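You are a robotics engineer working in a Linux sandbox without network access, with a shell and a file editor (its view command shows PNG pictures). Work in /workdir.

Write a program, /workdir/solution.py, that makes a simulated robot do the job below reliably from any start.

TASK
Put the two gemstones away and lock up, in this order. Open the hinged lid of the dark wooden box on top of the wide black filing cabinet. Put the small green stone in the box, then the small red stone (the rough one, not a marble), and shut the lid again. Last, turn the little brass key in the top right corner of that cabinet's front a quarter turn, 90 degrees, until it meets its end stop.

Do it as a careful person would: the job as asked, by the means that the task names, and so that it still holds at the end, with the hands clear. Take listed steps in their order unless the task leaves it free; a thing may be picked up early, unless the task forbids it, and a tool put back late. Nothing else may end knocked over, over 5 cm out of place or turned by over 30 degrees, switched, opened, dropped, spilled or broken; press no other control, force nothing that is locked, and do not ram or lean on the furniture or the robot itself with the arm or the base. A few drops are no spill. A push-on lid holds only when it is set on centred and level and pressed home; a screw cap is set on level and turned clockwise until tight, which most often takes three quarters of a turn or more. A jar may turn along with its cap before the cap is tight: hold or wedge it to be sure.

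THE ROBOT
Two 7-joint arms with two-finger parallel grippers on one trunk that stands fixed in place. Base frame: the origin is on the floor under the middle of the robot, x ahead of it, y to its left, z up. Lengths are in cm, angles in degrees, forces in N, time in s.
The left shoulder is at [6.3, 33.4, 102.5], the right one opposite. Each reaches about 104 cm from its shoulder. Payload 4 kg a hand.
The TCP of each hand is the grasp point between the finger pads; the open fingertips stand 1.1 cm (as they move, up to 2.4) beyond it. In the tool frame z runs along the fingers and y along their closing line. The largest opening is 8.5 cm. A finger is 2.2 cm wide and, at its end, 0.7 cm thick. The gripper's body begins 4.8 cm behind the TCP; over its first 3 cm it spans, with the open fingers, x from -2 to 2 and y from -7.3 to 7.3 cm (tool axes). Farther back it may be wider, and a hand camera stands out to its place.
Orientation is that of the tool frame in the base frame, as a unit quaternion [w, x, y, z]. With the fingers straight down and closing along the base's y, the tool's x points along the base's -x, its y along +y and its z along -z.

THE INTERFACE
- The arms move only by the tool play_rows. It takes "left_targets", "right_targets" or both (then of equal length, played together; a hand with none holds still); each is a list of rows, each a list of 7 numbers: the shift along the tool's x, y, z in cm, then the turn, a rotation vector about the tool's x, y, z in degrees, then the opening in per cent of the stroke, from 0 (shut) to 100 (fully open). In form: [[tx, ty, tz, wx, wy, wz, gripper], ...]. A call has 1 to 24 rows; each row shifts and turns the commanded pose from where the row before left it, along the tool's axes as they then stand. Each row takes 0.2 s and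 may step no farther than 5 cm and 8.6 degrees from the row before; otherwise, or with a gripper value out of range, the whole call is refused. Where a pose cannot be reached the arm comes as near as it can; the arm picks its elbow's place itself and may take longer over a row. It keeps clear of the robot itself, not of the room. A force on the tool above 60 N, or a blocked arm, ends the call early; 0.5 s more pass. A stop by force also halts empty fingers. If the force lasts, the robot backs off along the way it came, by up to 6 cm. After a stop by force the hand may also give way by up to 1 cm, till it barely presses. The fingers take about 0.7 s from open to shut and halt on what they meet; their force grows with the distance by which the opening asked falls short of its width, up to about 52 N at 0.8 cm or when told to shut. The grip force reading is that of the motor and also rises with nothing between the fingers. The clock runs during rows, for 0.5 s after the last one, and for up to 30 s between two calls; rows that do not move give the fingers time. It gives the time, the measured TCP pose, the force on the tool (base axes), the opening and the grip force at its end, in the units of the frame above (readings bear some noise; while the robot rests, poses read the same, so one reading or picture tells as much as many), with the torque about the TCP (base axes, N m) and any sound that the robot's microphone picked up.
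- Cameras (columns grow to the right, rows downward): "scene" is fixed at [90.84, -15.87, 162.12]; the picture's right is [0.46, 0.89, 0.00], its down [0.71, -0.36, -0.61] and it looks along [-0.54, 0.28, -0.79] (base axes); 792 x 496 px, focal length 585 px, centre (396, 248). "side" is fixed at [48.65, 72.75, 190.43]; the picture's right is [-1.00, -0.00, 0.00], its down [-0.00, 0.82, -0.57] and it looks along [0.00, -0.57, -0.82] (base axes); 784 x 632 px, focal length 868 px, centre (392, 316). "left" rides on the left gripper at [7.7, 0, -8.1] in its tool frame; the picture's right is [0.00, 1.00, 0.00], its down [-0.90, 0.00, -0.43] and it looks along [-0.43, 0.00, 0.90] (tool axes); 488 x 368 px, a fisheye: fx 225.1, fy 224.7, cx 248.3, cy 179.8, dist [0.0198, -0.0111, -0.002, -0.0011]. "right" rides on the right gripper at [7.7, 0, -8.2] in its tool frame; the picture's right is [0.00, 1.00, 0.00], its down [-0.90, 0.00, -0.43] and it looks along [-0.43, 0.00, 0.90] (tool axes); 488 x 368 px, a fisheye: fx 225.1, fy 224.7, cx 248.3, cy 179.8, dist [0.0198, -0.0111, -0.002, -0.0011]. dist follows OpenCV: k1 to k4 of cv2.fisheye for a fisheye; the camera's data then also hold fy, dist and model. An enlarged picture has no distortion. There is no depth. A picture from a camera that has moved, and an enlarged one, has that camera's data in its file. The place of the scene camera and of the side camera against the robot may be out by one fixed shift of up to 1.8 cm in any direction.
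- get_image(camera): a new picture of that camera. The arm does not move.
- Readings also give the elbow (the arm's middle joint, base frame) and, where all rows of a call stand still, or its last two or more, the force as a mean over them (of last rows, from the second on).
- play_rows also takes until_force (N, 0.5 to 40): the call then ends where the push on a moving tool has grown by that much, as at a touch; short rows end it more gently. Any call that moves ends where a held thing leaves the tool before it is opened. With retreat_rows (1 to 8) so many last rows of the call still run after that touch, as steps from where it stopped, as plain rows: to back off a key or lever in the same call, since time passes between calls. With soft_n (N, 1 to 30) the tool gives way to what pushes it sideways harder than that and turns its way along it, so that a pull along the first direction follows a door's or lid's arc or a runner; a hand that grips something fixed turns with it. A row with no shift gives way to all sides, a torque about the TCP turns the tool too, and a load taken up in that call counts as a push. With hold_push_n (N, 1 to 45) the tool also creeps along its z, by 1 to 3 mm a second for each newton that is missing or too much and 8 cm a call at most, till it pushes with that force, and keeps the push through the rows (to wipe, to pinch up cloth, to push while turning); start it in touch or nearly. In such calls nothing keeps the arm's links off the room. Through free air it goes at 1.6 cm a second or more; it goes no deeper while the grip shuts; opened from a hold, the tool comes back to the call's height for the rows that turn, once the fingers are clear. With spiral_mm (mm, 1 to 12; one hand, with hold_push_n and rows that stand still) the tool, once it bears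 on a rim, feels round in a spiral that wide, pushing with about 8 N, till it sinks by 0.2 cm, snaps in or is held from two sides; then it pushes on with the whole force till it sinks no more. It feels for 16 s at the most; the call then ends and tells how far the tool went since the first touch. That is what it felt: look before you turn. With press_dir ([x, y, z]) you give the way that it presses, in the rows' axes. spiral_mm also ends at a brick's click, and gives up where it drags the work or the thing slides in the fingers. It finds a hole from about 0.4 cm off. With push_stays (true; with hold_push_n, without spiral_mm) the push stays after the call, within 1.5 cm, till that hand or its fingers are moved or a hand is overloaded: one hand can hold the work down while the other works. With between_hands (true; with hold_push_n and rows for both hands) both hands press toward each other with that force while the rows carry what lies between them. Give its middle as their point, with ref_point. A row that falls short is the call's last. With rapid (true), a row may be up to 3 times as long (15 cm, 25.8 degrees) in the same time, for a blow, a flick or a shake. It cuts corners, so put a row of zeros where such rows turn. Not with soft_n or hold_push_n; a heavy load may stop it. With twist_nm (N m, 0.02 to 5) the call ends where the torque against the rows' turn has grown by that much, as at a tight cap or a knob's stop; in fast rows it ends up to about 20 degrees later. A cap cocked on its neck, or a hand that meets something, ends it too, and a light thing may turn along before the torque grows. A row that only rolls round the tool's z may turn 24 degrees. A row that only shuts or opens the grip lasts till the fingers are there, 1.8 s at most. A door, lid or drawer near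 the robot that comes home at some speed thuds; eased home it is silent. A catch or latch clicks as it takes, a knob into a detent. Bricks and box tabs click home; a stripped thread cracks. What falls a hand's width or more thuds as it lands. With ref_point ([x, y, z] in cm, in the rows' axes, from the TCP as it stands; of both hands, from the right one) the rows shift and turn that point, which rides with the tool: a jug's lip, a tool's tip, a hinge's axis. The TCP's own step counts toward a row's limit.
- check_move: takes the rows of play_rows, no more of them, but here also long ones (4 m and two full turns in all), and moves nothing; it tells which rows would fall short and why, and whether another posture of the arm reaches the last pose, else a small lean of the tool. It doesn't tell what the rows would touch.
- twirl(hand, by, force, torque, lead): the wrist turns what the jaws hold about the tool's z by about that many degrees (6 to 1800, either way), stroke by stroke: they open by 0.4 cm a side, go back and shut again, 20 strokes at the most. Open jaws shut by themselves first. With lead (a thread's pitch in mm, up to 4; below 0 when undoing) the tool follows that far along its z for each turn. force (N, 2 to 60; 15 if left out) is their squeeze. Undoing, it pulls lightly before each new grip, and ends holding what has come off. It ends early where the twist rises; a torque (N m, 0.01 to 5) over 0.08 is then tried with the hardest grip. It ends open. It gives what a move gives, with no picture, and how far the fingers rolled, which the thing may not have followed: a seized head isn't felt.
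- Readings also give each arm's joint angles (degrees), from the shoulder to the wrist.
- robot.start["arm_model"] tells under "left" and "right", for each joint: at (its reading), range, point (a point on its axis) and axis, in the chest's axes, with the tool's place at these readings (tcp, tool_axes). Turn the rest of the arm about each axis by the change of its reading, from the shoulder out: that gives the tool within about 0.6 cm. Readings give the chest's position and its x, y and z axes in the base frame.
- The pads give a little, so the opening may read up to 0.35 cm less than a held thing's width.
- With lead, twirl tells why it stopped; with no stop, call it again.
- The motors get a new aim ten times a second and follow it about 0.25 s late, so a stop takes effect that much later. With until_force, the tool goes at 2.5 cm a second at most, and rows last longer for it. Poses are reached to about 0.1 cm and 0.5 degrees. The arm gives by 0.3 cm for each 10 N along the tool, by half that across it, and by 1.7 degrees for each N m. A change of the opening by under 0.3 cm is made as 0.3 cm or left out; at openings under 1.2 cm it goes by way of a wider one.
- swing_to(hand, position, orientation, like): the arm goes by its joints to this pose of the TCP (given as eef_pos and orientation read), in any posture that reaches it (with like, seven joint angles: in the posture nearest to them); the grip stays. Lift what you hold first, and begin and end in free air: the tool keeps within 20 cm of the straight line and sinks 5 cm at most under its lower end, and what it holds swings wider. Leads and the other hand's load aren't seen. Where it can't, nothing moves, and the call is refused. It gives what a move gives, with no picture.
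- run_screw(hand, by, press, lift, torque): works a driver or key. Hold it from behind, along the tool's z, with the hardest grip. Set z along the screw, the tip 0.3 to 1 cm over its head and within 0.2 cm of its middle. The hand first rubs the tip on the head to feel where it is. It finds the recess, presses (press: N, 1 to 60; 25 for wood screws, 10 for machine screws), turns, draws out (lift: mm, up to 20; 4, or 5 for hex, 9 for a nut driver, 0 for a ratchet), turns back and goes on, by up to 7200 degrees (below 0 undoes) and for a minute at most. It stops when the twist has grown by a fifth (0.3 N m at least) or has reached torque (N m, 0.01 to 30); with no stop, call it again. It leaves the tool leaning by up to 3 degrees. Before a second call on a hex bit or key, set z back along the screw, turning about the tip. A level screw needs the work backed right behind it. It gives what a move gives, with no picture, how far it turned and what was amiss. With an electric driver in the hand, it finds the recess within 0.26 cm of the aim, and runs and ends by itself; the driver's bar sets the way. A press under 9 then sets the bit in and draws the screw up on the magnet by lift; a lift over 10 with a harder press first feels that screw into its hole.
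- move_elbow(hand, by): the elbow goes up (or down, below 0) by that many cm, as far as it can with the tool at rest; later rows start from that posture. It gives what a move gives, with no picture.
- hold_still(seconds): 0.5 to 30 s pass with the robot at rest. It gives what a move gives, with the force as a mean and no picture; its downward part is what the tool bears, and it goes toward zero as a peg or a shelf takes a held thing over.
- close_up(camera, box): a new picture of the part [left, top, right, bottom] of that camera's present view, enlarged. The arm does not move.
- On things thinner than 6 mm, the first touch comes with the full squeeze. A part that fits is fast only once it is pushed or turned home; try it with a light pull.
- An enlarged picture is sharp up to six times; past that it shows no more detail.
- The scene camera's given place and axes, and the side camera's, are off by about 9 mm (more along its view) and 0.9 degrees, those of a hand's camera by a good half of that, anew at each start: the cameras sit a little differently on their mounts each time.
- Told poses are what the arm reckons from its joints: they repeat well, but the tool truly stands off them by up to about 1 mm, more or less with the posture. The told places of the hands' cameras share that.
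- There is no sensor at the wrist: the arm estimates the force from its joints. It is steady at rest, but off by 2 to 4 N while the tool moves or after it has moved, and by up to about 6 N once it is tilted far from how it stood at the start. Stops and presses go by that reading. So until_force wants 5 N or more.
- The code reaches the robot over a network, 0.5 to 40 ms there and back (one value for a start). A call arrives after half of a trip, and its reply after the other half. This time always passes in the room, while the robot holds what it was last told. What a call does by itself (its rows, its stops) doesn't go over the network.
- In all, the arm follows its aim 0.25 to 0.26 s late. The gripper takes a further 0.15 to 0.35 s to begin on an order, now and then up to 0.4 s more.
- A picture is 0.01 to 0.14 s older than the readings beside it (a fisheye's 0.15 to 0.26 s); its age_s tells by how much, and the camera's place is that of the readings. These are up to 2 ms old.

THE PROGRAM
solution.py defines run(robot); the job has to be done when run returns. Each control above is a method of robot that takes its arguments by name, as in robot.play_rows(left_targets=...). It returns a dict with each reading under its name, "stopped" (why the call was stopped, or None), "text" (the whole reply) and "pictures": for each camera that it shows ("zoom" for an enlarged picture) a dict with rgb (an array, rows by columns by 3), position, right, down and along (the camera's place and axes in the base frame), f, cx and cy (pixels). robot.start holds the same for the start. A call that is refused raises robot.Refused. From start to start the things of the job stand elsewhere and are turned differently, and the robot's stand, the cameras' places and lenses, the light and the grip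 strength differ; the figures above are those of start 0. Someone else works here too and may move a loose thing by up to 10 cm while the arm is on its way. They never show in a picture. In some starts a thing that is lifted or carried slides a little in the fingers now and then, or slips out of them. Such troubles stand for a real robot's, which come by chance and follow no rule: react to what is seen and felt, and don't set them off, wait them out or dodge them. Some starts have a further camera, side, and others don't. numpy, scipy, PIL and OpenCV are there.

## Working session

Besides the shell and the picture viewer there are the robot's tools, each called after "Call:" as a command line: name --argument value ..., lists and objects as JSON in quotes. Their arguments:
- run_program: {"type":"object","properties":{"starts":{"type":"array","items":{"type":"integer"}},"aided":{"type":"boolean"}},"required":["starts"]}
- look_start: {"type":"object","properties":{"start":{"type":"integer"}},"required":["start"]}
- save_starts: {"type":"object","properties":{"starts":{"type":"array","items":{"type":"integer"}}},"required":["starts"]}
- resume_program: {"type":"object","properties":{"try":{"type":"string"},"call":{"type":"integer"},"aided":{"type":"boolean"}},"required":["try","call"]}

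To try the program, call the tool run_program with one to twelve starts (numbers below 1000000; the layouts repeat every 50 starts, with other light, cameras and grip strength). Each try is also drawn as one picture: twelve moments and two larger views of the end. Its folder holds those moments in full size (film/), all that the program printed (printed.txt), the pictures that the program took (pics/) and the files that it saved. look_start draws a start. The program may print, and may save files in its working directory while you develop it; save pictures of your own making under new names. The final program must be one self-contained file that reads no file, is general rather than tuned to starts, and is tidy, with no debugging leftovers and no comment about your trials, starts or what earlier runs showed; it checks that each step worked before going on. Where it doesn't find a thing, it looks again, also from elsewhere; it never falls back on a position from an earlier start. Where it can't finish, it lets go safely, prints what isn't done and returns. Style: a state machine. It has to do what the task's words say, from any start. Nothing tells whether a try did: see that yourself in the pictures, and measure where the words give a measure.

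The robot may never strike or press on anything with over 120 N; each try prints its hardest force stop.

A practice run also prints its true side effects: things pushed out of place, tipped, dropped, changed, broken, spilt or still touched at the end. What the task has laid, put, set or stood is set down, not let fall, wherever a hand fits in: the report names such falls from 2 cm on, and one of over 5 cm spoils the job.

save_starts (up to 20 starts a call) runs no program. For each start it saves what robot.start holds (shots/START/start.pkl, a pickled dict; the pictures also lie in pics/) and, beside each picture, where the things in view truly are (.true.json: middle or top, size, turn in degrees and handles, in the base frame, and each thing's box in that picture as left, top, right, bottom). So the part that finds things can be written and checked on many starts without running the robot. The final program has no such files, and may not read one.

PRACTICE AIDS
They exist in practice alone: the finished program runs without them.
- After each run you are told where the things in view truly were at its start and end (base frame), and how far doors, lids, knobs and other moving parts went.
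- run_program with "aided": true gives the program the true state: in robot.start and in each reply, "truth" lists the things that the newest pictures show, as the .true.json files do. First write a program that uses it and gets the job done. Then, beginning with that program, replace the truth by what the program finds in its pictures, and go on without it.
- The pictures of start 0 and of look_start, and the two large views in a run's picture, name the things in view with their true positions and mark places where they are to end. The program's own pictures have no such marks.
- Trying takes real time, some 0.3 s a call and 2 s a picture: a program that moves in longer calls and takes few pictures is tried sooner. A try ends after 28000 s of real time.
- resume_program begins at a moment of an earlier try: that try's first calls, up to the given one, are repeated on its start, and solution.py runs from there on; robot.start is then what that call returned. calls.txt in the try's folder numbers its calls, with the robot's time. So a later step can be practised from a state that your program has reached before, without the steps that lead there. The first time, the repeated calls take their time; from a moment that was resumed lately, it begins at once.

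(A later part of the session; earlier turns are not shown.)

```bash
cd /workdir; cat src/60_job.py
```

```text
# ---------------------------------------------------------------- the job

class Job:
    """The state machine. Each state is a method that returns the next one, or None at the end."""
    TRIES, STEPS = 5, 70

    def __init__(self, robot):
        self.robot = robot
        self.right, self.left = self.arms = Arm(robot, "right"), Arm(robot, "left")
        self.right.chain.trunk += self.left.at_rest()
        self.left.chain.trunk += self.right.at_rest()
        self.arm = self.right                       # the arm at work; the other one waits
        self.scene = Scene(stones=[Stone("green", 3.5, 2.8, (-0.15, -0.35), on_rock=True),
                                   Stone("red", 4.0, 3.1, (0.27, 0.4))])
        self.box_views = []                         # the last look at the whole box
        self.box_home = None                        # where it stood before it was touched
        self.way_out = []                           # poses that lead the hand back into the open
        self.key = self.key_stop = None             # the key as last seen, and its angle at the end stop
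        self.lid_swings, self.box_slides, self.box_lost, self.key_turned = 0, 0, False, False
        self.failures = Counter()

    def run(self):
        state = self.prepare
        for _ in range(self.STEPS):
            try:
                state = state()
            except (Trouble, self.robot.Refused) as trouble:
                print(f"{state.__name__}: {trouble}")
                state = self.after_trouble(state)
            if state is None:
                break
        self.finish()

    def after_trouble(self, state):
        step = state.__name__, len(self.loose_stones())
        self.failures[step] += 1
        self.box_lost = state in (self.prepare, self.survey, self.inspect)
        for arm in self.arms:
            arm.doubt = 0.8 * (self.failures[step] - 1)
        return self.recover if self.failures[step] < self.TRIES else None

    def loose_stones(self):
        return [stone for stone in self.scene.stones if not stone.stowed]

    # -- moves and looks that the states share

    def best_plan(self, planner, good):
        """The arm for a task, with its plan: the one at work if it is good enough, else the better one."""
        offers = []
        for arm in [self.arm] if self.arm.load else self.arms:
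            plan = planner(arm)
            if plan:
                offers.append((plan.cost + (arm is self.left), arm, plan))
                if plan.cost < good:
                    break
        return min(offers, key=lambda offer: offer[0])[1:] if offers else (None, None)

    def go(self, arm, plan):
        """Brings an arm to the beginning of its plan."""
        if not plan:
            raise Trouble("neither arm can get there")
        if arm is not self.arm:
            self.arm.travel(self.arm.ready, self.scene)
            self.arm = arm
        arm.travel(plan.joints, self.scene)
        if not arm.load:
            arm.grip(plan.gap or STROKE)

    def withdraw(self):
        if self.way_out:
            poses, self.way_out = self.way_out, []
            self.arm.move(poses)

    def view_of(self, points, distance, towards=Z, apart=()):
        """Takes a camera to where it sees the points well."""
        points, eyes = points.reshape(-1, 3), [view.eye for view in apart]

        def planner(arm):
            return plan_look(arm, self.scene, points, distance, towards, eyes)

        plan = planner(self.arm)
        self.go(*((self.arm, plan) if plan and plan.cost < 9 else self.best_plan(planner, 9)))

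    def overview(self, earlier, height=5.0):
        """A new view of the cabinet's top, above all of what the earlier ones did not show."""
        points = over_top(self.scene.cabinet, height, 4.0).reshape(-1, 3)
        if self.scene.box:
            points = points[self.scene.box.body().distance(points) > 1]
        seen = sum((view.sees(points, self.scene.screens()) for view in earlier), np.zeros(len(points), int))
        self.view_of(np.repeat(points, np.where(seen > 0, 1, 4), axis=0), 50, apart=earlier)
        return self.arm.look()

    def refit_box(self, views, earlier=(), angles=()):
        """Measures the box anew from close by; it has to be about where it was."""
        box = track_box(views, self.scene.box, earlier, angles)
        if box is None:
            raise Trouble("the box is not where it was")
        self.scene.box, self.scene.lid_unsure = box, False
        if not self.lid_swings and not self.box_slides:
            self.box_home = box.frame

    def box_astray(self):
        """Whether the box stands so far from its home that it should be put back."""
        off = np.linalg.inv(self.box_home) @ self.scene.box.frame
        return np.linalg.norm(place_of(off)) > 2.5 or abs(heading_of(off)) > 15

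    def check_stone(self, stone):
        """Makes sure that a stone still lies where it was measured, if the camera can see that place."""
        view = self.arm.look_at(stone.middle, 6)
        if view.sees(plane(shift(stone.middle), *[(-1, 0, 1)] * 2, 0.3), self.scene.screens()).all():
            found = find_stone([view], self.scene, stone)
            if found is None or np.linalg.norm(found - stone.spot) > 1.2:
                stone.middle = found
                raise Trouble(f"the {stone.name} stone is not where it was")

    def check_load(self):
        if self.arm.gap < 1.2:
            raise Trouble("the stone is not in the fingers")

    def let_go(self):
        self.arm.grip(self.arm.gap + 0.9)
        self.arm.load = None
        self.withdraw()

    # -- states

    def prepare(self):
        """Both arms take up their waiting places and check their cameras; they look for the cabinet."""
        views = []
        for arm in self.arms:
            arm.travel(arm.ready, self.scene)
            if arm.sight is None:
                arm.calibrate()
            views += [arm.sight, View(self.robot.start["pictures"][arm.side], arm.mount,
                                      read_pose(self.robot.start, arm.side), cast=arm.sight.cast)]
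        self.scene.cabinet = find_cabinet(views)
        if self.scene.cabinet is None:
            raise Trouble("the cabinet is not in sight")
        return self.survey

    def survey(self):
        """Looks the whole top over, from new places till the box is found."""
        scene, views = self.scene, []
        for count in range(1, 6):
            views.append(self.overview(views))
            if count == 1:
                continue
            if scene.box is None:
                cabinet = find_cabinet(views + [arm.sight for arm in self.arms])
                scene.cabinet = scene.cabinet if cabinet is None else cabinet
            scene.clutter = {"goblet": find_goblet(views, scene), "dish": find_dish(views, scene)}
            box = find_box(views[-3:], scene, (0.0, 60.0, 90.0) if self.lid_swings else (0.0,))
            if box:
                scene.box = box
                for stone in self.loose_stones():
                    stone.middle = None if stone is self.arm.load else find_stone(views, scene, stone)
                return self.inspect
        raise Trouble("the box is not in sight")

    def inspect(self):
        """Looks at the box from above: how its lid stands, and what is in it."""
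        scene, box = self.scene, self.scene.box
        floor = plane(box.frame, *[np.linspace(-5, 5, 4)] * 2, BOX_FLOOR + 1.5).reshape(-1, 3)
        outline = np.concatenate([box.lid().grown(0.5).corners(), box.body().grown(0.5).corners()[::2]])
        self.view_of(np.concatenate([floor, outline]) if box.angle else outline, 34)
        self.box_views = [self.arm.look(), self.arm.picture_of(apply(box.frame, 7 * Z), 12)]
        self.refit_box(self.box_views, angles=(0.0, 45.0, 70.0, 95.0) if self.lid_swings else ())
        for stone in scene.stones if scene.box.angle else ():
            found = None if stone is self.arm.load else find_stowed(self.box_views, scene.box, stone)
            if found is not None:
                stone.middle, stone.stowed = found, True
        return self.decide

    def decide(self):
        angle = self.scene.box.angle
        if self.arm.load:
            return self.stow_stone
        if self.loose_stones() and not self.lid_swings and self.box_slides < 2 and not self.box_astray():
            return self.fetch_box
        if self.loose_stones():
            return self.open_lid if angle < 62 or (angle < 86 and self.lid_swings < 2) else self.locate_stone
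        if angle > 0:
            return self.shut_lid
        if self.box_astray() and self.box_slides < 5:
            return self.return_box
        return None if self.key_turned else self.turn_key

    def fetch_box(self):
        """Draws a box that is hard to reach a little nearer."""
        place = handier_place(self.right, self.scene)
        return self.open_lid if place is None else self.slide_box(place)

    def return_box(self):
        return self.slide_box(self.box_home)

    def slide_box(self, place):
        arm, plan = self.best_plan(lambda arm: plan_slide(arm, self.scene, place), 5)
        self.box_slides += 1
        self.go(arm, plan)
        self.refit_box([arm.look()], self.box_views)
        self.way_out = [plan.poses[0]]
        arm.reach(plan.poses[1:2], step=1.0, until_force=12)
        arm.move([arm.pose] * 7 + [plan.poses[2]], step=0.65, turn=3.0, hold_push_n=12 + 2 * self.box_slides,
                 press_dir=(-Z @ arm.pose[:3, :3]).tolist())
        self.way_out = [along(Z, 7) @ arm.pose]
        self.scene.box = Box(place)
        self.withdraw()
        return self.inspect

    def open_lid(self):
        angle = self.scene.box.angle
        targets = [target for target in LID_OPENINGS if target[0] > angle + 6]
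        arm, plan = self.best_plan(lambda arm: plan_lid(arm, self.scene, targets), 5)
        if not plan and angle >= 62:
            self.lid_swings += 1
            return self.decide
        self.swing_lid(arm, plan)
        return self.inspect

    def shut_lid(self):
        targets = [(0, 0)] + [(angle, 6) for angle in (60, 72) if angle < self.scene.box.angle - 12]
        self.swing_lid(*self.best_plan(lambda arm: plan_lid(arm, self.scene, targets), 5))
        return self.inspect

    def swing_lid(self, arm, plan):
        """Takes the lid by its tab to the plan's angle."""
        self.go(arm, plan)
        (hold, target), views = plan.detail, []
        for stage in (1, 2):
            views.append(arm.look_at(place_of(self.scene.box.tab().frame), 16 - 4 * stage))
            views += [arm.picture()] * (stage == 1)
            self.refit_box(views, self.box_views)
            path = swing_path(hold, self.scene.box, target, 22)
            if stage == 1:
                self.way_out = [arm.pose]
                arm.reach(path[1:2])
        arm.check(path[1::2])
        self.way_out.insert(0, path[1])
        arm.reach(path[1:3], step=0.5, until_force=12)
        arm.grip(hold.openings()[1])
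        if isinstance(hold, Pinch) and arm.squeeze < 6:
            raise Trouble("the fingers missed the tab")
        box, self.scene.lid_unsure = self.scene.box, True
        self.lid_swings += 1
        stopped = arm.move(eased_swing(hold, box, target))
        x, _, z = apply(np.linalg.inv(box.frame), place_of(arm.pose)) - HINGE
        self.scene.box = replace(box, angle=np.degrees(np.arctan2(z, x)).clip(0, 100) if stopped else float(target))
        off = arm.pose @ along(Z, -4.5) if stopped else shift(place_of(path[-1]) - place_of(path[-2])) @ arm.pose
        self.way_out = [off]
        if stopped:
            raise Trouble(f"the lid did not follow ({stopped})")
        arm.grip(hold.openings()[0])
        self.withdraw()

    def locate_stone(self):
        """Finds the next stone and measures it from above, with the cabinet behind it."""
        scene, stone, views = self.scene, self.loose_stones()[0], []
        while stone.middle is None:
            if len(views) == 5:
                raise Trouble(f"the {stone.name} stone is not in sight")
            views.append(self.overview(views, height=1.0))
            for missing in [each for each in self.loose_stones() if each.middle is None]:
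                missing.middle = find_stone(views, scene, missing)
        outward = unit(stone.middle - apply(scene.cabinet, [25, 25, 0]))
        self.view_of(plane(shift(stone.middle), *[(-2.5, 0, 2.5)] * 2), 26, Z + 0.06 * scene.overhang(stone.middle, 4) * outward)
        view = self.arm.look_at(stone.middle, 7)
        measured, stone.spot = measure_stone(view, scene, stone), find_stone([view], scene, stone)
        if measured is None or stone.spot is None:
            stone.middle = None
            raise Trouble(f"the {stone.name} stone is not where it was")
        stone.middle, stone.heading = measured
        return self.pick_stone

    def pick_stone(self):
        scene, stone = self.scene, self.loose_stones()[0]

        def planner(arm):
            plan = plan_pick(arm, scene, stone)
            if not plan:
                return None
            stow = plan_stow(arm, scene, stone, np.linalg.inv(plan.poses[-1]) @ stone.frame(), stone.width)
            return replace(plan, cost=plan.cost + (min(stow.cost, 12) if stow else 12))

        arm, plan = self.best_plan(planner, 6)
        self.go(arm, plan)
        self.check_stone(stone)
        self.way_out = list(plan.poses[2::-1])
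        arm.reach(plan.poses[:3])
        arm.reach(plan.poses[3:], step=0.5, until_force=10)
        self.check_stone(stone)
        arm.grip(0)
        self.check_load()
        arm.load, arm.held, stone.middle = stone, np.linalg.inv(arm.pose) @ stone.frame(), None
        stone.handled = True
        self.way_out = lifting_path(arm, scene) or self.way_out
        self.withdraw()
        self.check_load()
        return self.stow_stone

    def stow_stone(self):
        scene, arm, stone = self.scene, self.arm, self.arm.load
        plan = plan_stow(arm, scene, stone, arm.held, arm.gap)
        if not plan or plan.detail > 1.8:
            better = plan_stow(self.left if arm is self.right else self.right, scene, stone, arm.held, arm.gap)
            if better and (not plan or better.detail < plan.detail - 0.5) and better.detail < 1.8:
                return self.hand_over
        self.go(arm, plan)
        self.check_load()
        before = scene.box
        self.refit_box([arm.look(), arm.picture_of(apply(before.frame, BOX_HEIGHT * Z), 12)], self.box_views)
        poses = scene.box.frame @ np.linalg.inv(before.frame) @ plan.poses
        self.way_out = list(poses[-3::-1])
        arm.reach(poses[:3])
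        self.check_load()
        arm.move([*poses[3:], along(Z, -0.4 * (plan.detail < 0.3)) @ poses[-1]], step=0.5, until_force=7)
        self.check_load()
        self.let_go()
        return self.inspect

    def hand_over(self):
        """Lays the stone down where both arms reach it."""
        self.lay_down()
        return self.locate_stone

    def lay_down(self):
        scene, arm, stone = self.scene, self.arm, self.arm.load
        plan = plan_lay(arm, scene, stone, arm.held, self.arms)
        self.go(arm, plan)
        self.way_out = list(plan.poses[-2::-1])
        arm.move([*plan.poses, along(Z, -0.6) @ plan.poses[-1]], step=0.5, until_force=7)
        self.check_load()
        stone.middle = apply(arm.pose, place_of(arm.held)) * [1, 1, 0] + (scene.top() + STONE_HEIGHT / 2) * Z
        self.let_go()

    def look_at_key(self, views):
        """Measures the key from two sides, and in the views given; returns all the views."""
        scene = self.scene
        corner = plane(scene.cabinet, (-4.0, -1.0), (1, 4, 8), -2.5)
        for towards in (-0.5 * X - Y + 0.6 * Z, -X + 0.6 * Z):
            self.view_of(corner, 24, towards)
            views = [*views, self.arm.look_at(corner.mean((0, 1)), 7)]
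        self.key = find_key(views, scene.cabinet)
        if self.key is None:
            raise Trouble("the key is not in sight")
        return views

    def turn_key(self):
        """Turns the key by its bow, slowly at the end, till the fingers give at its stop."""
        views = self.look_at_key([])
        arm, plan = self.best_plan(lambda arm: plan_key(arm, self.scene, self.key), 9)
        self.go(arm, plan)
        self.key = key = track_key(views + [arm.look_at(place_of(self.key.frame), 5)], self.key)
        if self.key_stop is None:
            self.key_stop = key.angle + KEY_TURN
        slope, roll, lead = plan.detail
        begin = min(key.angle + 2 + lead, self.key_stop - 10)
        poses = functools.partial(key_poses, key.frame, slope, roll)
        self.way_out = list(stand_off(poses(begin), [6]))
        arm.reach(stand_off(poses(begin), [3]))
        arm.reach([poses(begin)], step=0.5, until_force=12)
        arm.grip(0)
        angles = [*np.linspace(begin, self.key_stop - 6, 18)[1:], *self.key_stop + np.linspace(-4, 6, 7)]
        arm.move(poses(np.array(angles)), twist_nm=1.5)
        self.way_out = [arm.pose @ along(Z, -6)]
        arm.grip(plan.gap)
        self.withdraw()
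        return self.check_key

    def check_key(self):
        self.look_at_key([self.arm.look_at(place_of(self.key.frame), 5)])
        if self.key.angle < self.key_stop - 7:
            raise Trouble(f"the key stands {self.key_stop - self.key.angle:.0f} degrees short of its stop")
        self.key_turned = True
        return self.decide

    def recover(self):
        """Frees the hand after trouble, and has things looked at again."""
        arm = self.arm
        arm.settle()
        if arm.gap < 1.2:
            arm.load = None
        if not arm.load and self.way_out:
            arm.grip(max(arm.gap + 1.0, arm.asked))
        self.withdraw()
        if self.scene.cabinet is None:
            return self.prepare
        return self.survey if self.box_lost else self.inspect

    def finish(self):
        """Leaves the hands empty and clear, and tells what is not done."""
        for step in (self.recover, lambda: self.arm.load and self.lay_down(), lambda: self.arm.travel(self.arm.ready, self.scene)):
            try:
                step()
            except (Trouble, self.robot.Refused) as trouble:
                print(f"finish: {trouble}")
        undone = [f"the {stone.name} stone is not in the box" for stone in self.loose_stones()]
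        undone += ["the lid is not shut"] * bool(self.scene.box and self.scene.box.angle)
        undone += ["the box is not back in its place"] * bool(self.box_home is not None and self.box_astray())
        undone += ["the key is not turned"] * (not self.key_turned)
        print("Not done: " + "; ".join(undone) if undone else "Done.")


def run(robot):
    Job(robot).run()
```

```bash
cd /workdir; cat src/10_geometry.py
```

```text
"""Puts the two gemstones into the keepsake box, shuts its lid and turns the cabinet's key.

Lengths are in cm and angles in degrees; poses are 4 x 4 matrices in the base frame.
The file has five parts: geometry, planning, vision, the arms, and the job's state machine.
"""
import functools
import itertools
from collections import Counter
from dataclasses import dataclass, field, replace

import cv2
import numpy as np
from scipy.optimize import least_squares
from scipy.spatial import cKDTree
from scipy.spatial.transform import Rotation

X, Y, Z = np.eye(3)

# Sizes of the things. Where they stand is always found in the pictures.
BOX_HALF, BOX_HEIGHT, BOX_WALL, BOX_FLOOR = 7.0, 10.0, 0.6, 0.75
HINGE = np.array([-7.0, 0.0, 10.1])                  # in the box's frame, whose x points to the tab
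LID_MIDDLE, LID_HALF = np.array([7.0, 0.0, 0.7]), np.array([7.0, 7.0, 0.7])      # in the lid's frame
TAB_MIDDLE, TAB_HALF = np.array([14.5, 0.0, 0.41]), np.array([0.5, 1.5, 0.21])
LID_OPENINGS = ((97, 0), (90, 1.5), (82, 3), (74, 4.5), (66, 6))     # angles to open it to, with their handicaps
LID_STAYS = (20.0, 106.0)                            # the angles at which an open lid can stand
CABINET_DEPTH, CABINET_WIDTH, CABINET_HEIGHT, TRAY_DEPTH = 61.5, 47.5, 72.0, 11.0
BOW_OUT, BOW_HALF, KEY_TURN = 2.45, np.array([1.11, 0.1, 1.08]), 90.0
GOBLET_PROFILE = ((0.0, 2.0, 4.9), (2.0, 8.5, 3.0), (8.5, 11.0, 4.6), (11.0, 13.5, 6.1), (13.5, 17.2, 6.8))
DISH_RADIUS, DISH_HEIGHT = 3.7, 2.3
STONE_HEIGHT = 1.85

# The robot.
STROKE, PAD_HALF_WIDTH, PAD_THICKNESS, PAD_LENGTH = 8.52, 1.1, 0.65, 3.75
WRIST_BACK, WRIST_REACH = 31.0, 73.1


class Trouble(Exception):
    """A step did not work out; the state machine decides what to do about it."""


# ---------------------------------------------------------------- geometry

def unit(v):
    return v / np.linalg.norm(v, axis=-1, keepdims=True)


def shift(offset):
    offset = np.asarray(offset, float)
    pose = np.tile(np.eye(4), offset.shape[:-1] + (1, 1))
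    pose[..., :3, 3] = offset
    return pose


def spin(axis, degrees):
    vectors = np.radians(degrees)[..., None] * axis
    pose = shift(np.zeros(vectors.shape))
    pose[..., :3, :3] = Rotation.from_rotvec(vectors.reshape(-1, 3)).as_matrix().reshape(vectors.shape + (3,))
    return pose


def along(axis, lengths):
    return shift(np.asarray(lengths, float)[..., None] * axis)


def place_of(pose):
    return pose[..., :3, 3]


def apply(pose, points):
    """Carries points from the pose's own frame into the outer one."""
    points = np.asarray(points)
    if points.ndim == 1:
        return pose[..., :3, :3] @ points + place_of(pose)
    return points @ np.swapaxes(pose[..., :3, :3], -1, -2) + place_of(pose)[..., None, :]


def bearing(way):
    return np.degrees(np.arctan2(way[1], way[0]))


def heading_of(frame):
    return bearing(frame[:, 0])


def turn_between(a, b):
    """The rotation vector from pose a to pose b, in a's axes."""
    return Rotation.from_matrix(a[:3, :3].T @ b[:3, :3]).as_rotvec(degrees=True)


def grid(*axes):
    return [values.ravel() for values in np.meshgrid(*axes, indexing="ij")]


def refine(rate, mean, spread, rounds, count, seed=0):
    """Seeks the least cost by sampling ever closer round the best samples; returns all of them, best first."""
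    rng, mean = np.random.default_rng(seed), np.array(mean, float)
    samples, costs, scatter = mean[None], rate(mean[None]), np.diag(np.square(spread))
    for _ in range(rounds):
        new = rng.multivariate_normal(mean, scatter, count)
        samples, costs = np.concatenate([samples, new]), np.concatenate([costs, rate(new)])
        order = np.argsort(costs)
        samples, costs = samples[order], costs[order]
        elite = samples[:max(count // 8, 6)]
        mean, scatter = elite.mean(0), 0.25 * scatter + 1.1 * np.cov(elite.T)
    return samples, costs


def hand_down(heading, tilt):
    """Fingers down with the camera towards heading, then tipped towards it by tilt."""
    return spin(Z, heading) @ spin(Y, -np.asarray(tilt, float)) @ spin(X, 180.0)


def outside(excess):
    """Signed distance from how far a point exceeds a solid along each of its axes."""
    return np.sqrt(sum(np.maximum(e, 0) ** 2 for e in excess)) + np.minimum(np.maximum.reduce(excess), 0)


@dataclass
class Block:
    frame: np.ndarray
    half: np.ndarray
    rounding: tuple = (0.0, 0.0, 0.0)       # of the edges along each axis

    def local(self, points):
        return (points - place_of(self.frame)) @ self.frame[:3, :3]

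    def corners(self):
        return apply(self.frame, np.stack(grid(*[(1, -1)] * 3), -1) * self.half)

    def distance(self, points):
        return outside(list(np.moveaxis(np.abs(self.local(points)) - self.half, -1, 0)))

    def hides(self, points, eye):
        """Whether the block lies between the eye and each point."""
        start = self.local(eye)
        span = self.local(points) - start + 1e-9
        low, high = (-self.half - start) / span, (self.half - start) / span
        enter, leave = np.minimum(low, high).max(-1), np.maximum(low, high).min(-1)
        return (enter < leave) & (enter < 1) & (leave > 0)

    def edges(self, eye, outline_only=False):
        """The edges that face the eye, by their ends in the block's own frame."""
        eye, found = self.local(eye), []
        for axis, first, second in itertools.product(range(3), (1, -1), (1, -1)):
            way, corner = np.eye(3)[axis], np.roll([0, first, second], axis)
            facing = (corner * eye > self.half).sum()
            if facing == 1 or (facing == 2 and not outline_only):
                core = corner * (self.half - self.rounding[axis])
                outward = np.cross(way, core - eye) if facing == 1 else corner
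                middle = core + self.rounding[axis] * unit(outward) * np.sign(outward @ corner)
                length = self.half[axis] - np.delete(self.rounding, axis).max()
                found.append([middle + length * way, middle - length * way])
        return np.array(found).reshape(-1, 2, 3)

    def grown(self, margin):
        return Block(self.frame, self.half + margin)


class Walls(Block):
    """The four walls of an open box."""

    def distance(self, points):
        x, y, z = np.moveaxis(np.abs(self.local(points)) - self.half, -1, 0)
        ring = outside([x + 1.4, y + 1.4]) - 1.4
        return outside([np.abs(ring + BOX_WALL / 2) - BOX_WALL / 2, z])


@dataclass
class Column:
    foot: np.ndarray
    height: float
    radius: float

    def distance(self, points):
        x, y, z = np.moveaxis(points - self.foot, -1, 0)
        return outside([np.hypot(x, y) - self.radius, np.abs(z - self.height / 2) - self.height / 2])

    def hides(self, points, eye):
        low, high = (-0.9 * self.radius, -0.9 * self.radius, 0), (0.9 * self.radius, 0.9 * self.radius, self.height)
        return block_between(shift(self.foot), low, high).hides(points, eye)


class Cloud:
    """Balls of one size round a set of points."""

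    def __init__(self, points, radius):
        self.tree, self.radius = cKDTree(points), radius

    def distance(self, points):
        return np.minimum(self.tree.query(points, distance_upper_bound=self.radius + 12)[0], 99) - self.radius


def block_between(frame, low, high):
    low, high = np.array(low, float), np.array(high, float)
    return Block(frame @ shift((low + high) / 2), (high - low) / 2)


def clearance(centres, radii, solids):
    """The least distance between balls (on the last axis but one) and solids."""
    least = np.full(centres.shape[:-2], 99.0)
    for solid in solids:
        least = np.minimum(least, (solid.distance(centres) - radii).min(-1))
    return least


@dataclass
class Box:
    frame: np.ndarray       # on the cabinet's top under the box's middle, x towards the tab
    angle: float = 0.0      # of the lid

    def lid_frame(self, angle=None):
        return self.frame @ shift(HINGE) @ spin(Y, -np.asarray(self.angle if angle is None else angle, float))

    def lid(self):
        return Block(self.lid_frame() @ shift(LID_MIDDLE), LID_HALF, (0.14, 0.14, 0.14))

    def tab(self):
        return Block(self.lid_frame() @ shift(TAB_MIDDLE), TAB_HALF, (0.12, 0.12, 0.12))

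    def body(self, kind=Block):
        half = np.array([BOX_HALF, BOX_HALF, BOX_HEIGHT / 2])
        return kind(self.frame @ along(Z, BOX_HEIGHT / 2), half, (0.3, 0.3, 1.2))

    def blocks(self):
        return self.body(), self.lid(), self.tab()

    def walls(self):
        inner = BOX_HALF - BOX_WALL
        return [block_between(self.frame @ spin(Z, turn), (inner, -BOX_HALF, 0), (BOX_HALF, BOX_HALF, BOX_HEIGHT))
                for turn in (0.0, 90.0, 180.0, 270.0)]

    def skin(self):
        """Points on the sides of the shut box."""
        x, y, z = grid(*[np.linspace(-BOX_HALF, BOX_HALF, 8)] * 2, np.linspace(1, BOX_HEIGHT + 1.5, 3))
        return apply(self.frame, np.stack([x, y, z], -1)[np.maximum(abs(x), abs(y)) == BOX_HALF])

    def holds(self, point):
        return np.abs(self.body().local(point)[:2]).max() < BOX_HALF - BOX_WALL


@dataclass
class Stone:
    name: str
    length: float
    width: float
    tint: tuple             # the redness at which its colour begins, and at which it is certain
    on_rock: bool = False   # whether its colour sits on a base of pale rock
    middle: np.ndarray = None
    spot: np.ndarray = None     # the middle of its coloured part
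    heading: float = 0.0    # of its long side
    handled: bool = False   # whether it has been picked up, and so may lie any side up
    stowed: bool = False

    def frame(self):
        return shift(self.middle) @ spin(Z, self.heading)

    def solid(self):
        return Column(self.middle - Z * STONE_HEIGHT / 2, STONE_HEIGHT, self.length / 2)

    def breadth(self, heading):
        off = np.radians(heading - self.heading)
        return np.hypot(self.length * np.cos(off), self.width * np.sin(off))


@dataclass
class Key:
    frame: np.ndarray       # in the middle of the bow, x into the lock and z up
    angle: float            # of the bow, clockwise from upright

    def bow(self):
        return Block(self.frame @ spin(X, self.angle), BOW_HALF, (0.05, 0.05, 0.05))


@dataclass
class Scene:
    """What has been found so far."""
    cabinet: np.ndarray = None      # the top's front right corner, x to the back and y to the left
    box: Box = None
    lid_unsure: bool = False        # whether the lid may stand at any angle
    stones: list = field(default_factory=list)
    clutter: dict = field(default_factory=dict)

    def top(self):
        return self.cabinet[2, 3]

    def overhang(self, points, margin):
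        """By how much points lie outside the cabinet's top, less a margin along its open edges."""
        return np.maximum(margin - ((points - place_of(self.cabinet)) @ self.cabinet[:3, :2]).min(-1), 0)

    def furniture(self):
        """The cabinet, and the space round it that the arms stay out of: the tray behind it, the marble
        run that overhangs it on the left, the shelves on the right, and its top till that has been seen."""
        if self.cabinet is None:
            return []
        zones = [((0, 0, -100), (CABINET_DEPTH, 120, 0)), ((CABINET_DEPTH - TRAY_DEPTH, -100, -100), (120, 120, 100)),
                 ((2, CABINET_WIDTH + 1.5, 0), (120, 120, 100)), ((28, -120, -100), (120, -45, 100))]
        zones += [] if self.box else [((-3, -3, 0), (120, 120, 27))]
        return [block_between(self.cabinet, *zone) for zone in zones] + [Column(apply(self.cabinet, [27.5, 54.5, 27]), 40, 15)]

    def things(self, but=()):
        """What stands on the top besides the box."""
        stones = [stone.solid() for stone in self.stones if stone.middle is not None and stone.name not in but]
        return [*itertools.chain(*self.clutter.values()), *stones]

    def solids(self, but=(), lid=True, furniture=True):
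        found = self.things(but) + (self.furniture() if furniture else [])
        if self.box:
            found += [self.box.body(Walls)]
        if self.box and lid:
            boxes = [Box(self.box.frame, angle) for angle in range(0, 101, 20)] if self.lid_unsure else [self.box]
            found += [part for box in boxes for part in (box.lid(), box.tab())]
        return found

    def screens(self):
        """What may stand in a camera's way."""
        return self.clutter.get("goblet", []) + (self.box.walls() + [self.box.lid()] if self.box else [])


def link_angle(gap):
    return np.arcsin((gap / 2 - 0.57) / 5.75)


def fingertip(gap):
    """How far the fingertips stand beyond the TCP at this opening."""
    return 5.75 * np.cos(link_angle(gap)) - 3.3


@functools.lru_cache(maxsize=None)
def hand_balls(gap, fingers=True):
    """The hand as balls in the tool's frame: (centres, radii)."""
    y, tip, swing = gap / 2, fingertip(gap), 0.7 - link_angle(gap)
    knuckle = (3.06 + 3.15 * np.cos(swing) + 0.37 * np.sin(swing), 3.15 * np.sin(swing) - 0.37 * np.cos(swing) - 8.35)
    outer, inner, root = np.array([(y + 2.8, tip - 5.15), (y + 0.85, tip - 4.55), (1.32, -7.9)])
    fork = 0.62 * inner + 0.38 * root
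    mirrored = [(0.15, inner, outer, 0.6), (0.75, outer, knuckle, 0.62), (0.0, knuckle, (3.06, -8.35), 0.8),
                (0.75, inner, fork, 0.62), (1.25, fork, root, 0.65),
                (0.0, (1.2, -6.2), (3.0, -8.7), 1.25), (1.9, (1.9, -11.4), (1.9, -11.4), 1.2)]
    if fingers:
        mirrored += [(0.8, (y + 0.33, tip - 0.33), (y + 0.33, tip - PAD_LENGTH), 0.36),
                     (0.0, (y + 0.7, tip - 1.3), (y + 0.7, tip - PAD_LENGTH), 0.7)]
    rods = [((i * x, j * a[0], a[1]), (i * x, j * b[0], b[1]), r)
            for x, a, b, r in mirrored for i in ((1, -1) if x else (1,)) for j in (1, -1)]
    rods += [((-4.85, side, -8.9), (-4.85, side, -11.4), 0.8) for side in (0.8, -0.8)]
    rods += [((8.0, 0, -9.9), (8.0, 0, -9.9), 1.9), ((4.0, 0, -12.1), (6.5, 0, -10.8), 0.8),
             ((6.2, -3, -15.2), (6.2, 3, -15.2), 1.9), ((0, 0, -13.8), (0, 0, -18), 4.0),
             ((0, 0, -22), (0, 0, -26), 4.6)]
    centres, radii = [], []
    for a, b, r in rods:
        count = 1 + int(np.ceil(np.linalg.norm(np.subtract(a, b)) / max(1.3 * r, 0.9)))
        centres.extend(np.linspace(a, b, count))
        radii.extend([r] * count)
    return np.array(centres), np.array(radii)


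def hand_clearance(poses, balls, solids):
    return clearance(apply(poses, balls[0]), balls[1], solids)


def pads(gap):
    """The two finger pads as blocks in the tool's frame."""
    half = np.array([PAD_HALF_WIDTH, PAD_THICKNESS / 2, PAD_LENGTH / 2])
    return [Block(shift([0, side * (gap / 2 + half[1]), fingertip(gap) - half[2]]), half) for side in (1, -1)]


class Chain:
    """The kinematics of one arm, for many postures at once."""

    def __init__(self, start, side):
        model = start["arm_model"][side]
        chest = shift(start["chest position"])
        chest[:3, :3] = np.transpose(start["chest axes"])
        self.zero, self.limits = np.array(model["at"]), np.array(model["range"])
        self.points = apply(chest, np.array(model["point"]))
        self.axes = unit(np.array(model["axis"]) @ chest[:3, :3].T)
        self.crosses = np.array([np.cross(axis, np.eye(3)).T for axis in self.axes])
        self.tool = read_pose(start, side)
        self.shoulder = self.points[1]
        self.trunk = [block_between(chest, (-9, -48, -36), (16, 48, -28)), Column(apply(chest, [-6, 0, -30.]), 100, 6)]

    def forward(self, joints):
        """The tool's poses, and each joint's place and axis."""
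        angles = np.radians(joints - self.zero)[..., None, None]
        steps = np.eye(3) + np.sin(angles) * self.crosses + (1 - np.cos(angles)) * (self.crosses @ self.crosses)
        pose = shift(np.zeros(joints.shape[:-1] + (3,)))
        places, axes = [], []
        for j, point in enumerate(self.points):
            places.append(apply(pose, point))
            axes.append(pose[..., :3, :3] @ self.axes[j])
            pose[..., :3, :3] = pose[..., :3, :3] @ steps[..., j, :, :]
            pose[..., :3, 3] = places[-1] - pose[..., :3, :3] @ point
        return pose @ self.tool, np.stack(places, -2), np.stack(axes, -2)

    def inverse(self, poses, joints, rounds, pull=0.0):
        """Postures near the given ones that reach the poses, and what they miss by.

        With pull, the arm's spare freedom is used to centre its joints and raise its elbow.
        """
        for count in range(rounds + 1):
            tool, places, axes = self.forward(joints)
            twist = Rotation.from_matrix(poses[:, :3, :3] @ np.swapaxes(tool[:, :3, :3], 1, 2)).as_rotvec()
            error = np.concatenate([place_of(poses) - place_of(tool), 25 * twist], 1)
            if count == rounds:
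                return joints, np.linalg.norm(error, axis=1)
            rates = np.concatenate([np.cross(axes, place_of(tool)[:, None] - places), 25 * axes], 2)
            wish = np.zeros_like(joints)
            if pull and count < rounds - 5:
                centred = (joints - self.limits.mean(1)) / (np.ptp(self.limits, axis=1) / 2)
                wish = -pull * centred ** 5
                wish[:, :3] += pull / 100 * np.cross(axes[:, :3], places[:, 3:4] - places[:, :3])[..., 2]
            error = error - np.einsum("nj,njk->nk", wish, rates)
            amounts = np.linalg.solve(np.swapaxes(rates, 1, 2) @ rates + 0.3 * np.eye(6), error[..., None])
            step = np.degrees(wish + (rates @ amounts)[..., 0])
            step *= np.minimum(1, 25 / (np.abs(step).max(1, keepdims=True) + 1e-9))
            joints = np.clip(joints + step, self.limits[:, 0] + 2, self.limits[:, 1] - 2)

    def track(self, paths, joints):
        """The postures along each path, from postures at the paths' beginnings, and the worst miss."""
        postures, worst = [], np.zeros(len(paths))
        for k in range(paths.shape[1]):
            joints, miss = self.inverse(paths[:, k], joints, 5)
            postures.append(joints)
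            worst = np.maximum(worst, miss)
        return np.stack(postures, 1), worst

    def margin(self, joints):
        return np.minimum(joints - self.limits[:, 0], self.limits[:, 1] - joints).min(-1)

    def stretch(self, poses):
        """How far the wrist would be beyond its reach."""
        return np.linalg.norm(apply(poses, -WRIST_BACK * Z) - self.shoulder, axis=-1) - WRIST_REACH

    def link_balls(self, joints):
        """The wrist, the forearm and the outer half of the upper arm as balls."""
        places = self.forward(joints)[1]
        forearm = np.linspace(places[..., 5, :], places[..., 3, :], 8, axis=-2)
        upper = np.linspace(places[..., 3, :], places[..., 2, :], 5, axis=-2)[..., 1:, :]
        return np.concatenate([forearm, upper], -2), np.array([6.0] + [4.8] * 5 + [5.5, 7.0, 5.5, 5, 5, 5])


def read_pose(reply, side):
    pose = shift(reply[side + "_eef_pos"])
    pose[:3, :3] = Rotation.from_quat(np.roll(reply[side + "_orientation"], -1)).as_matrix()
    return pose
```

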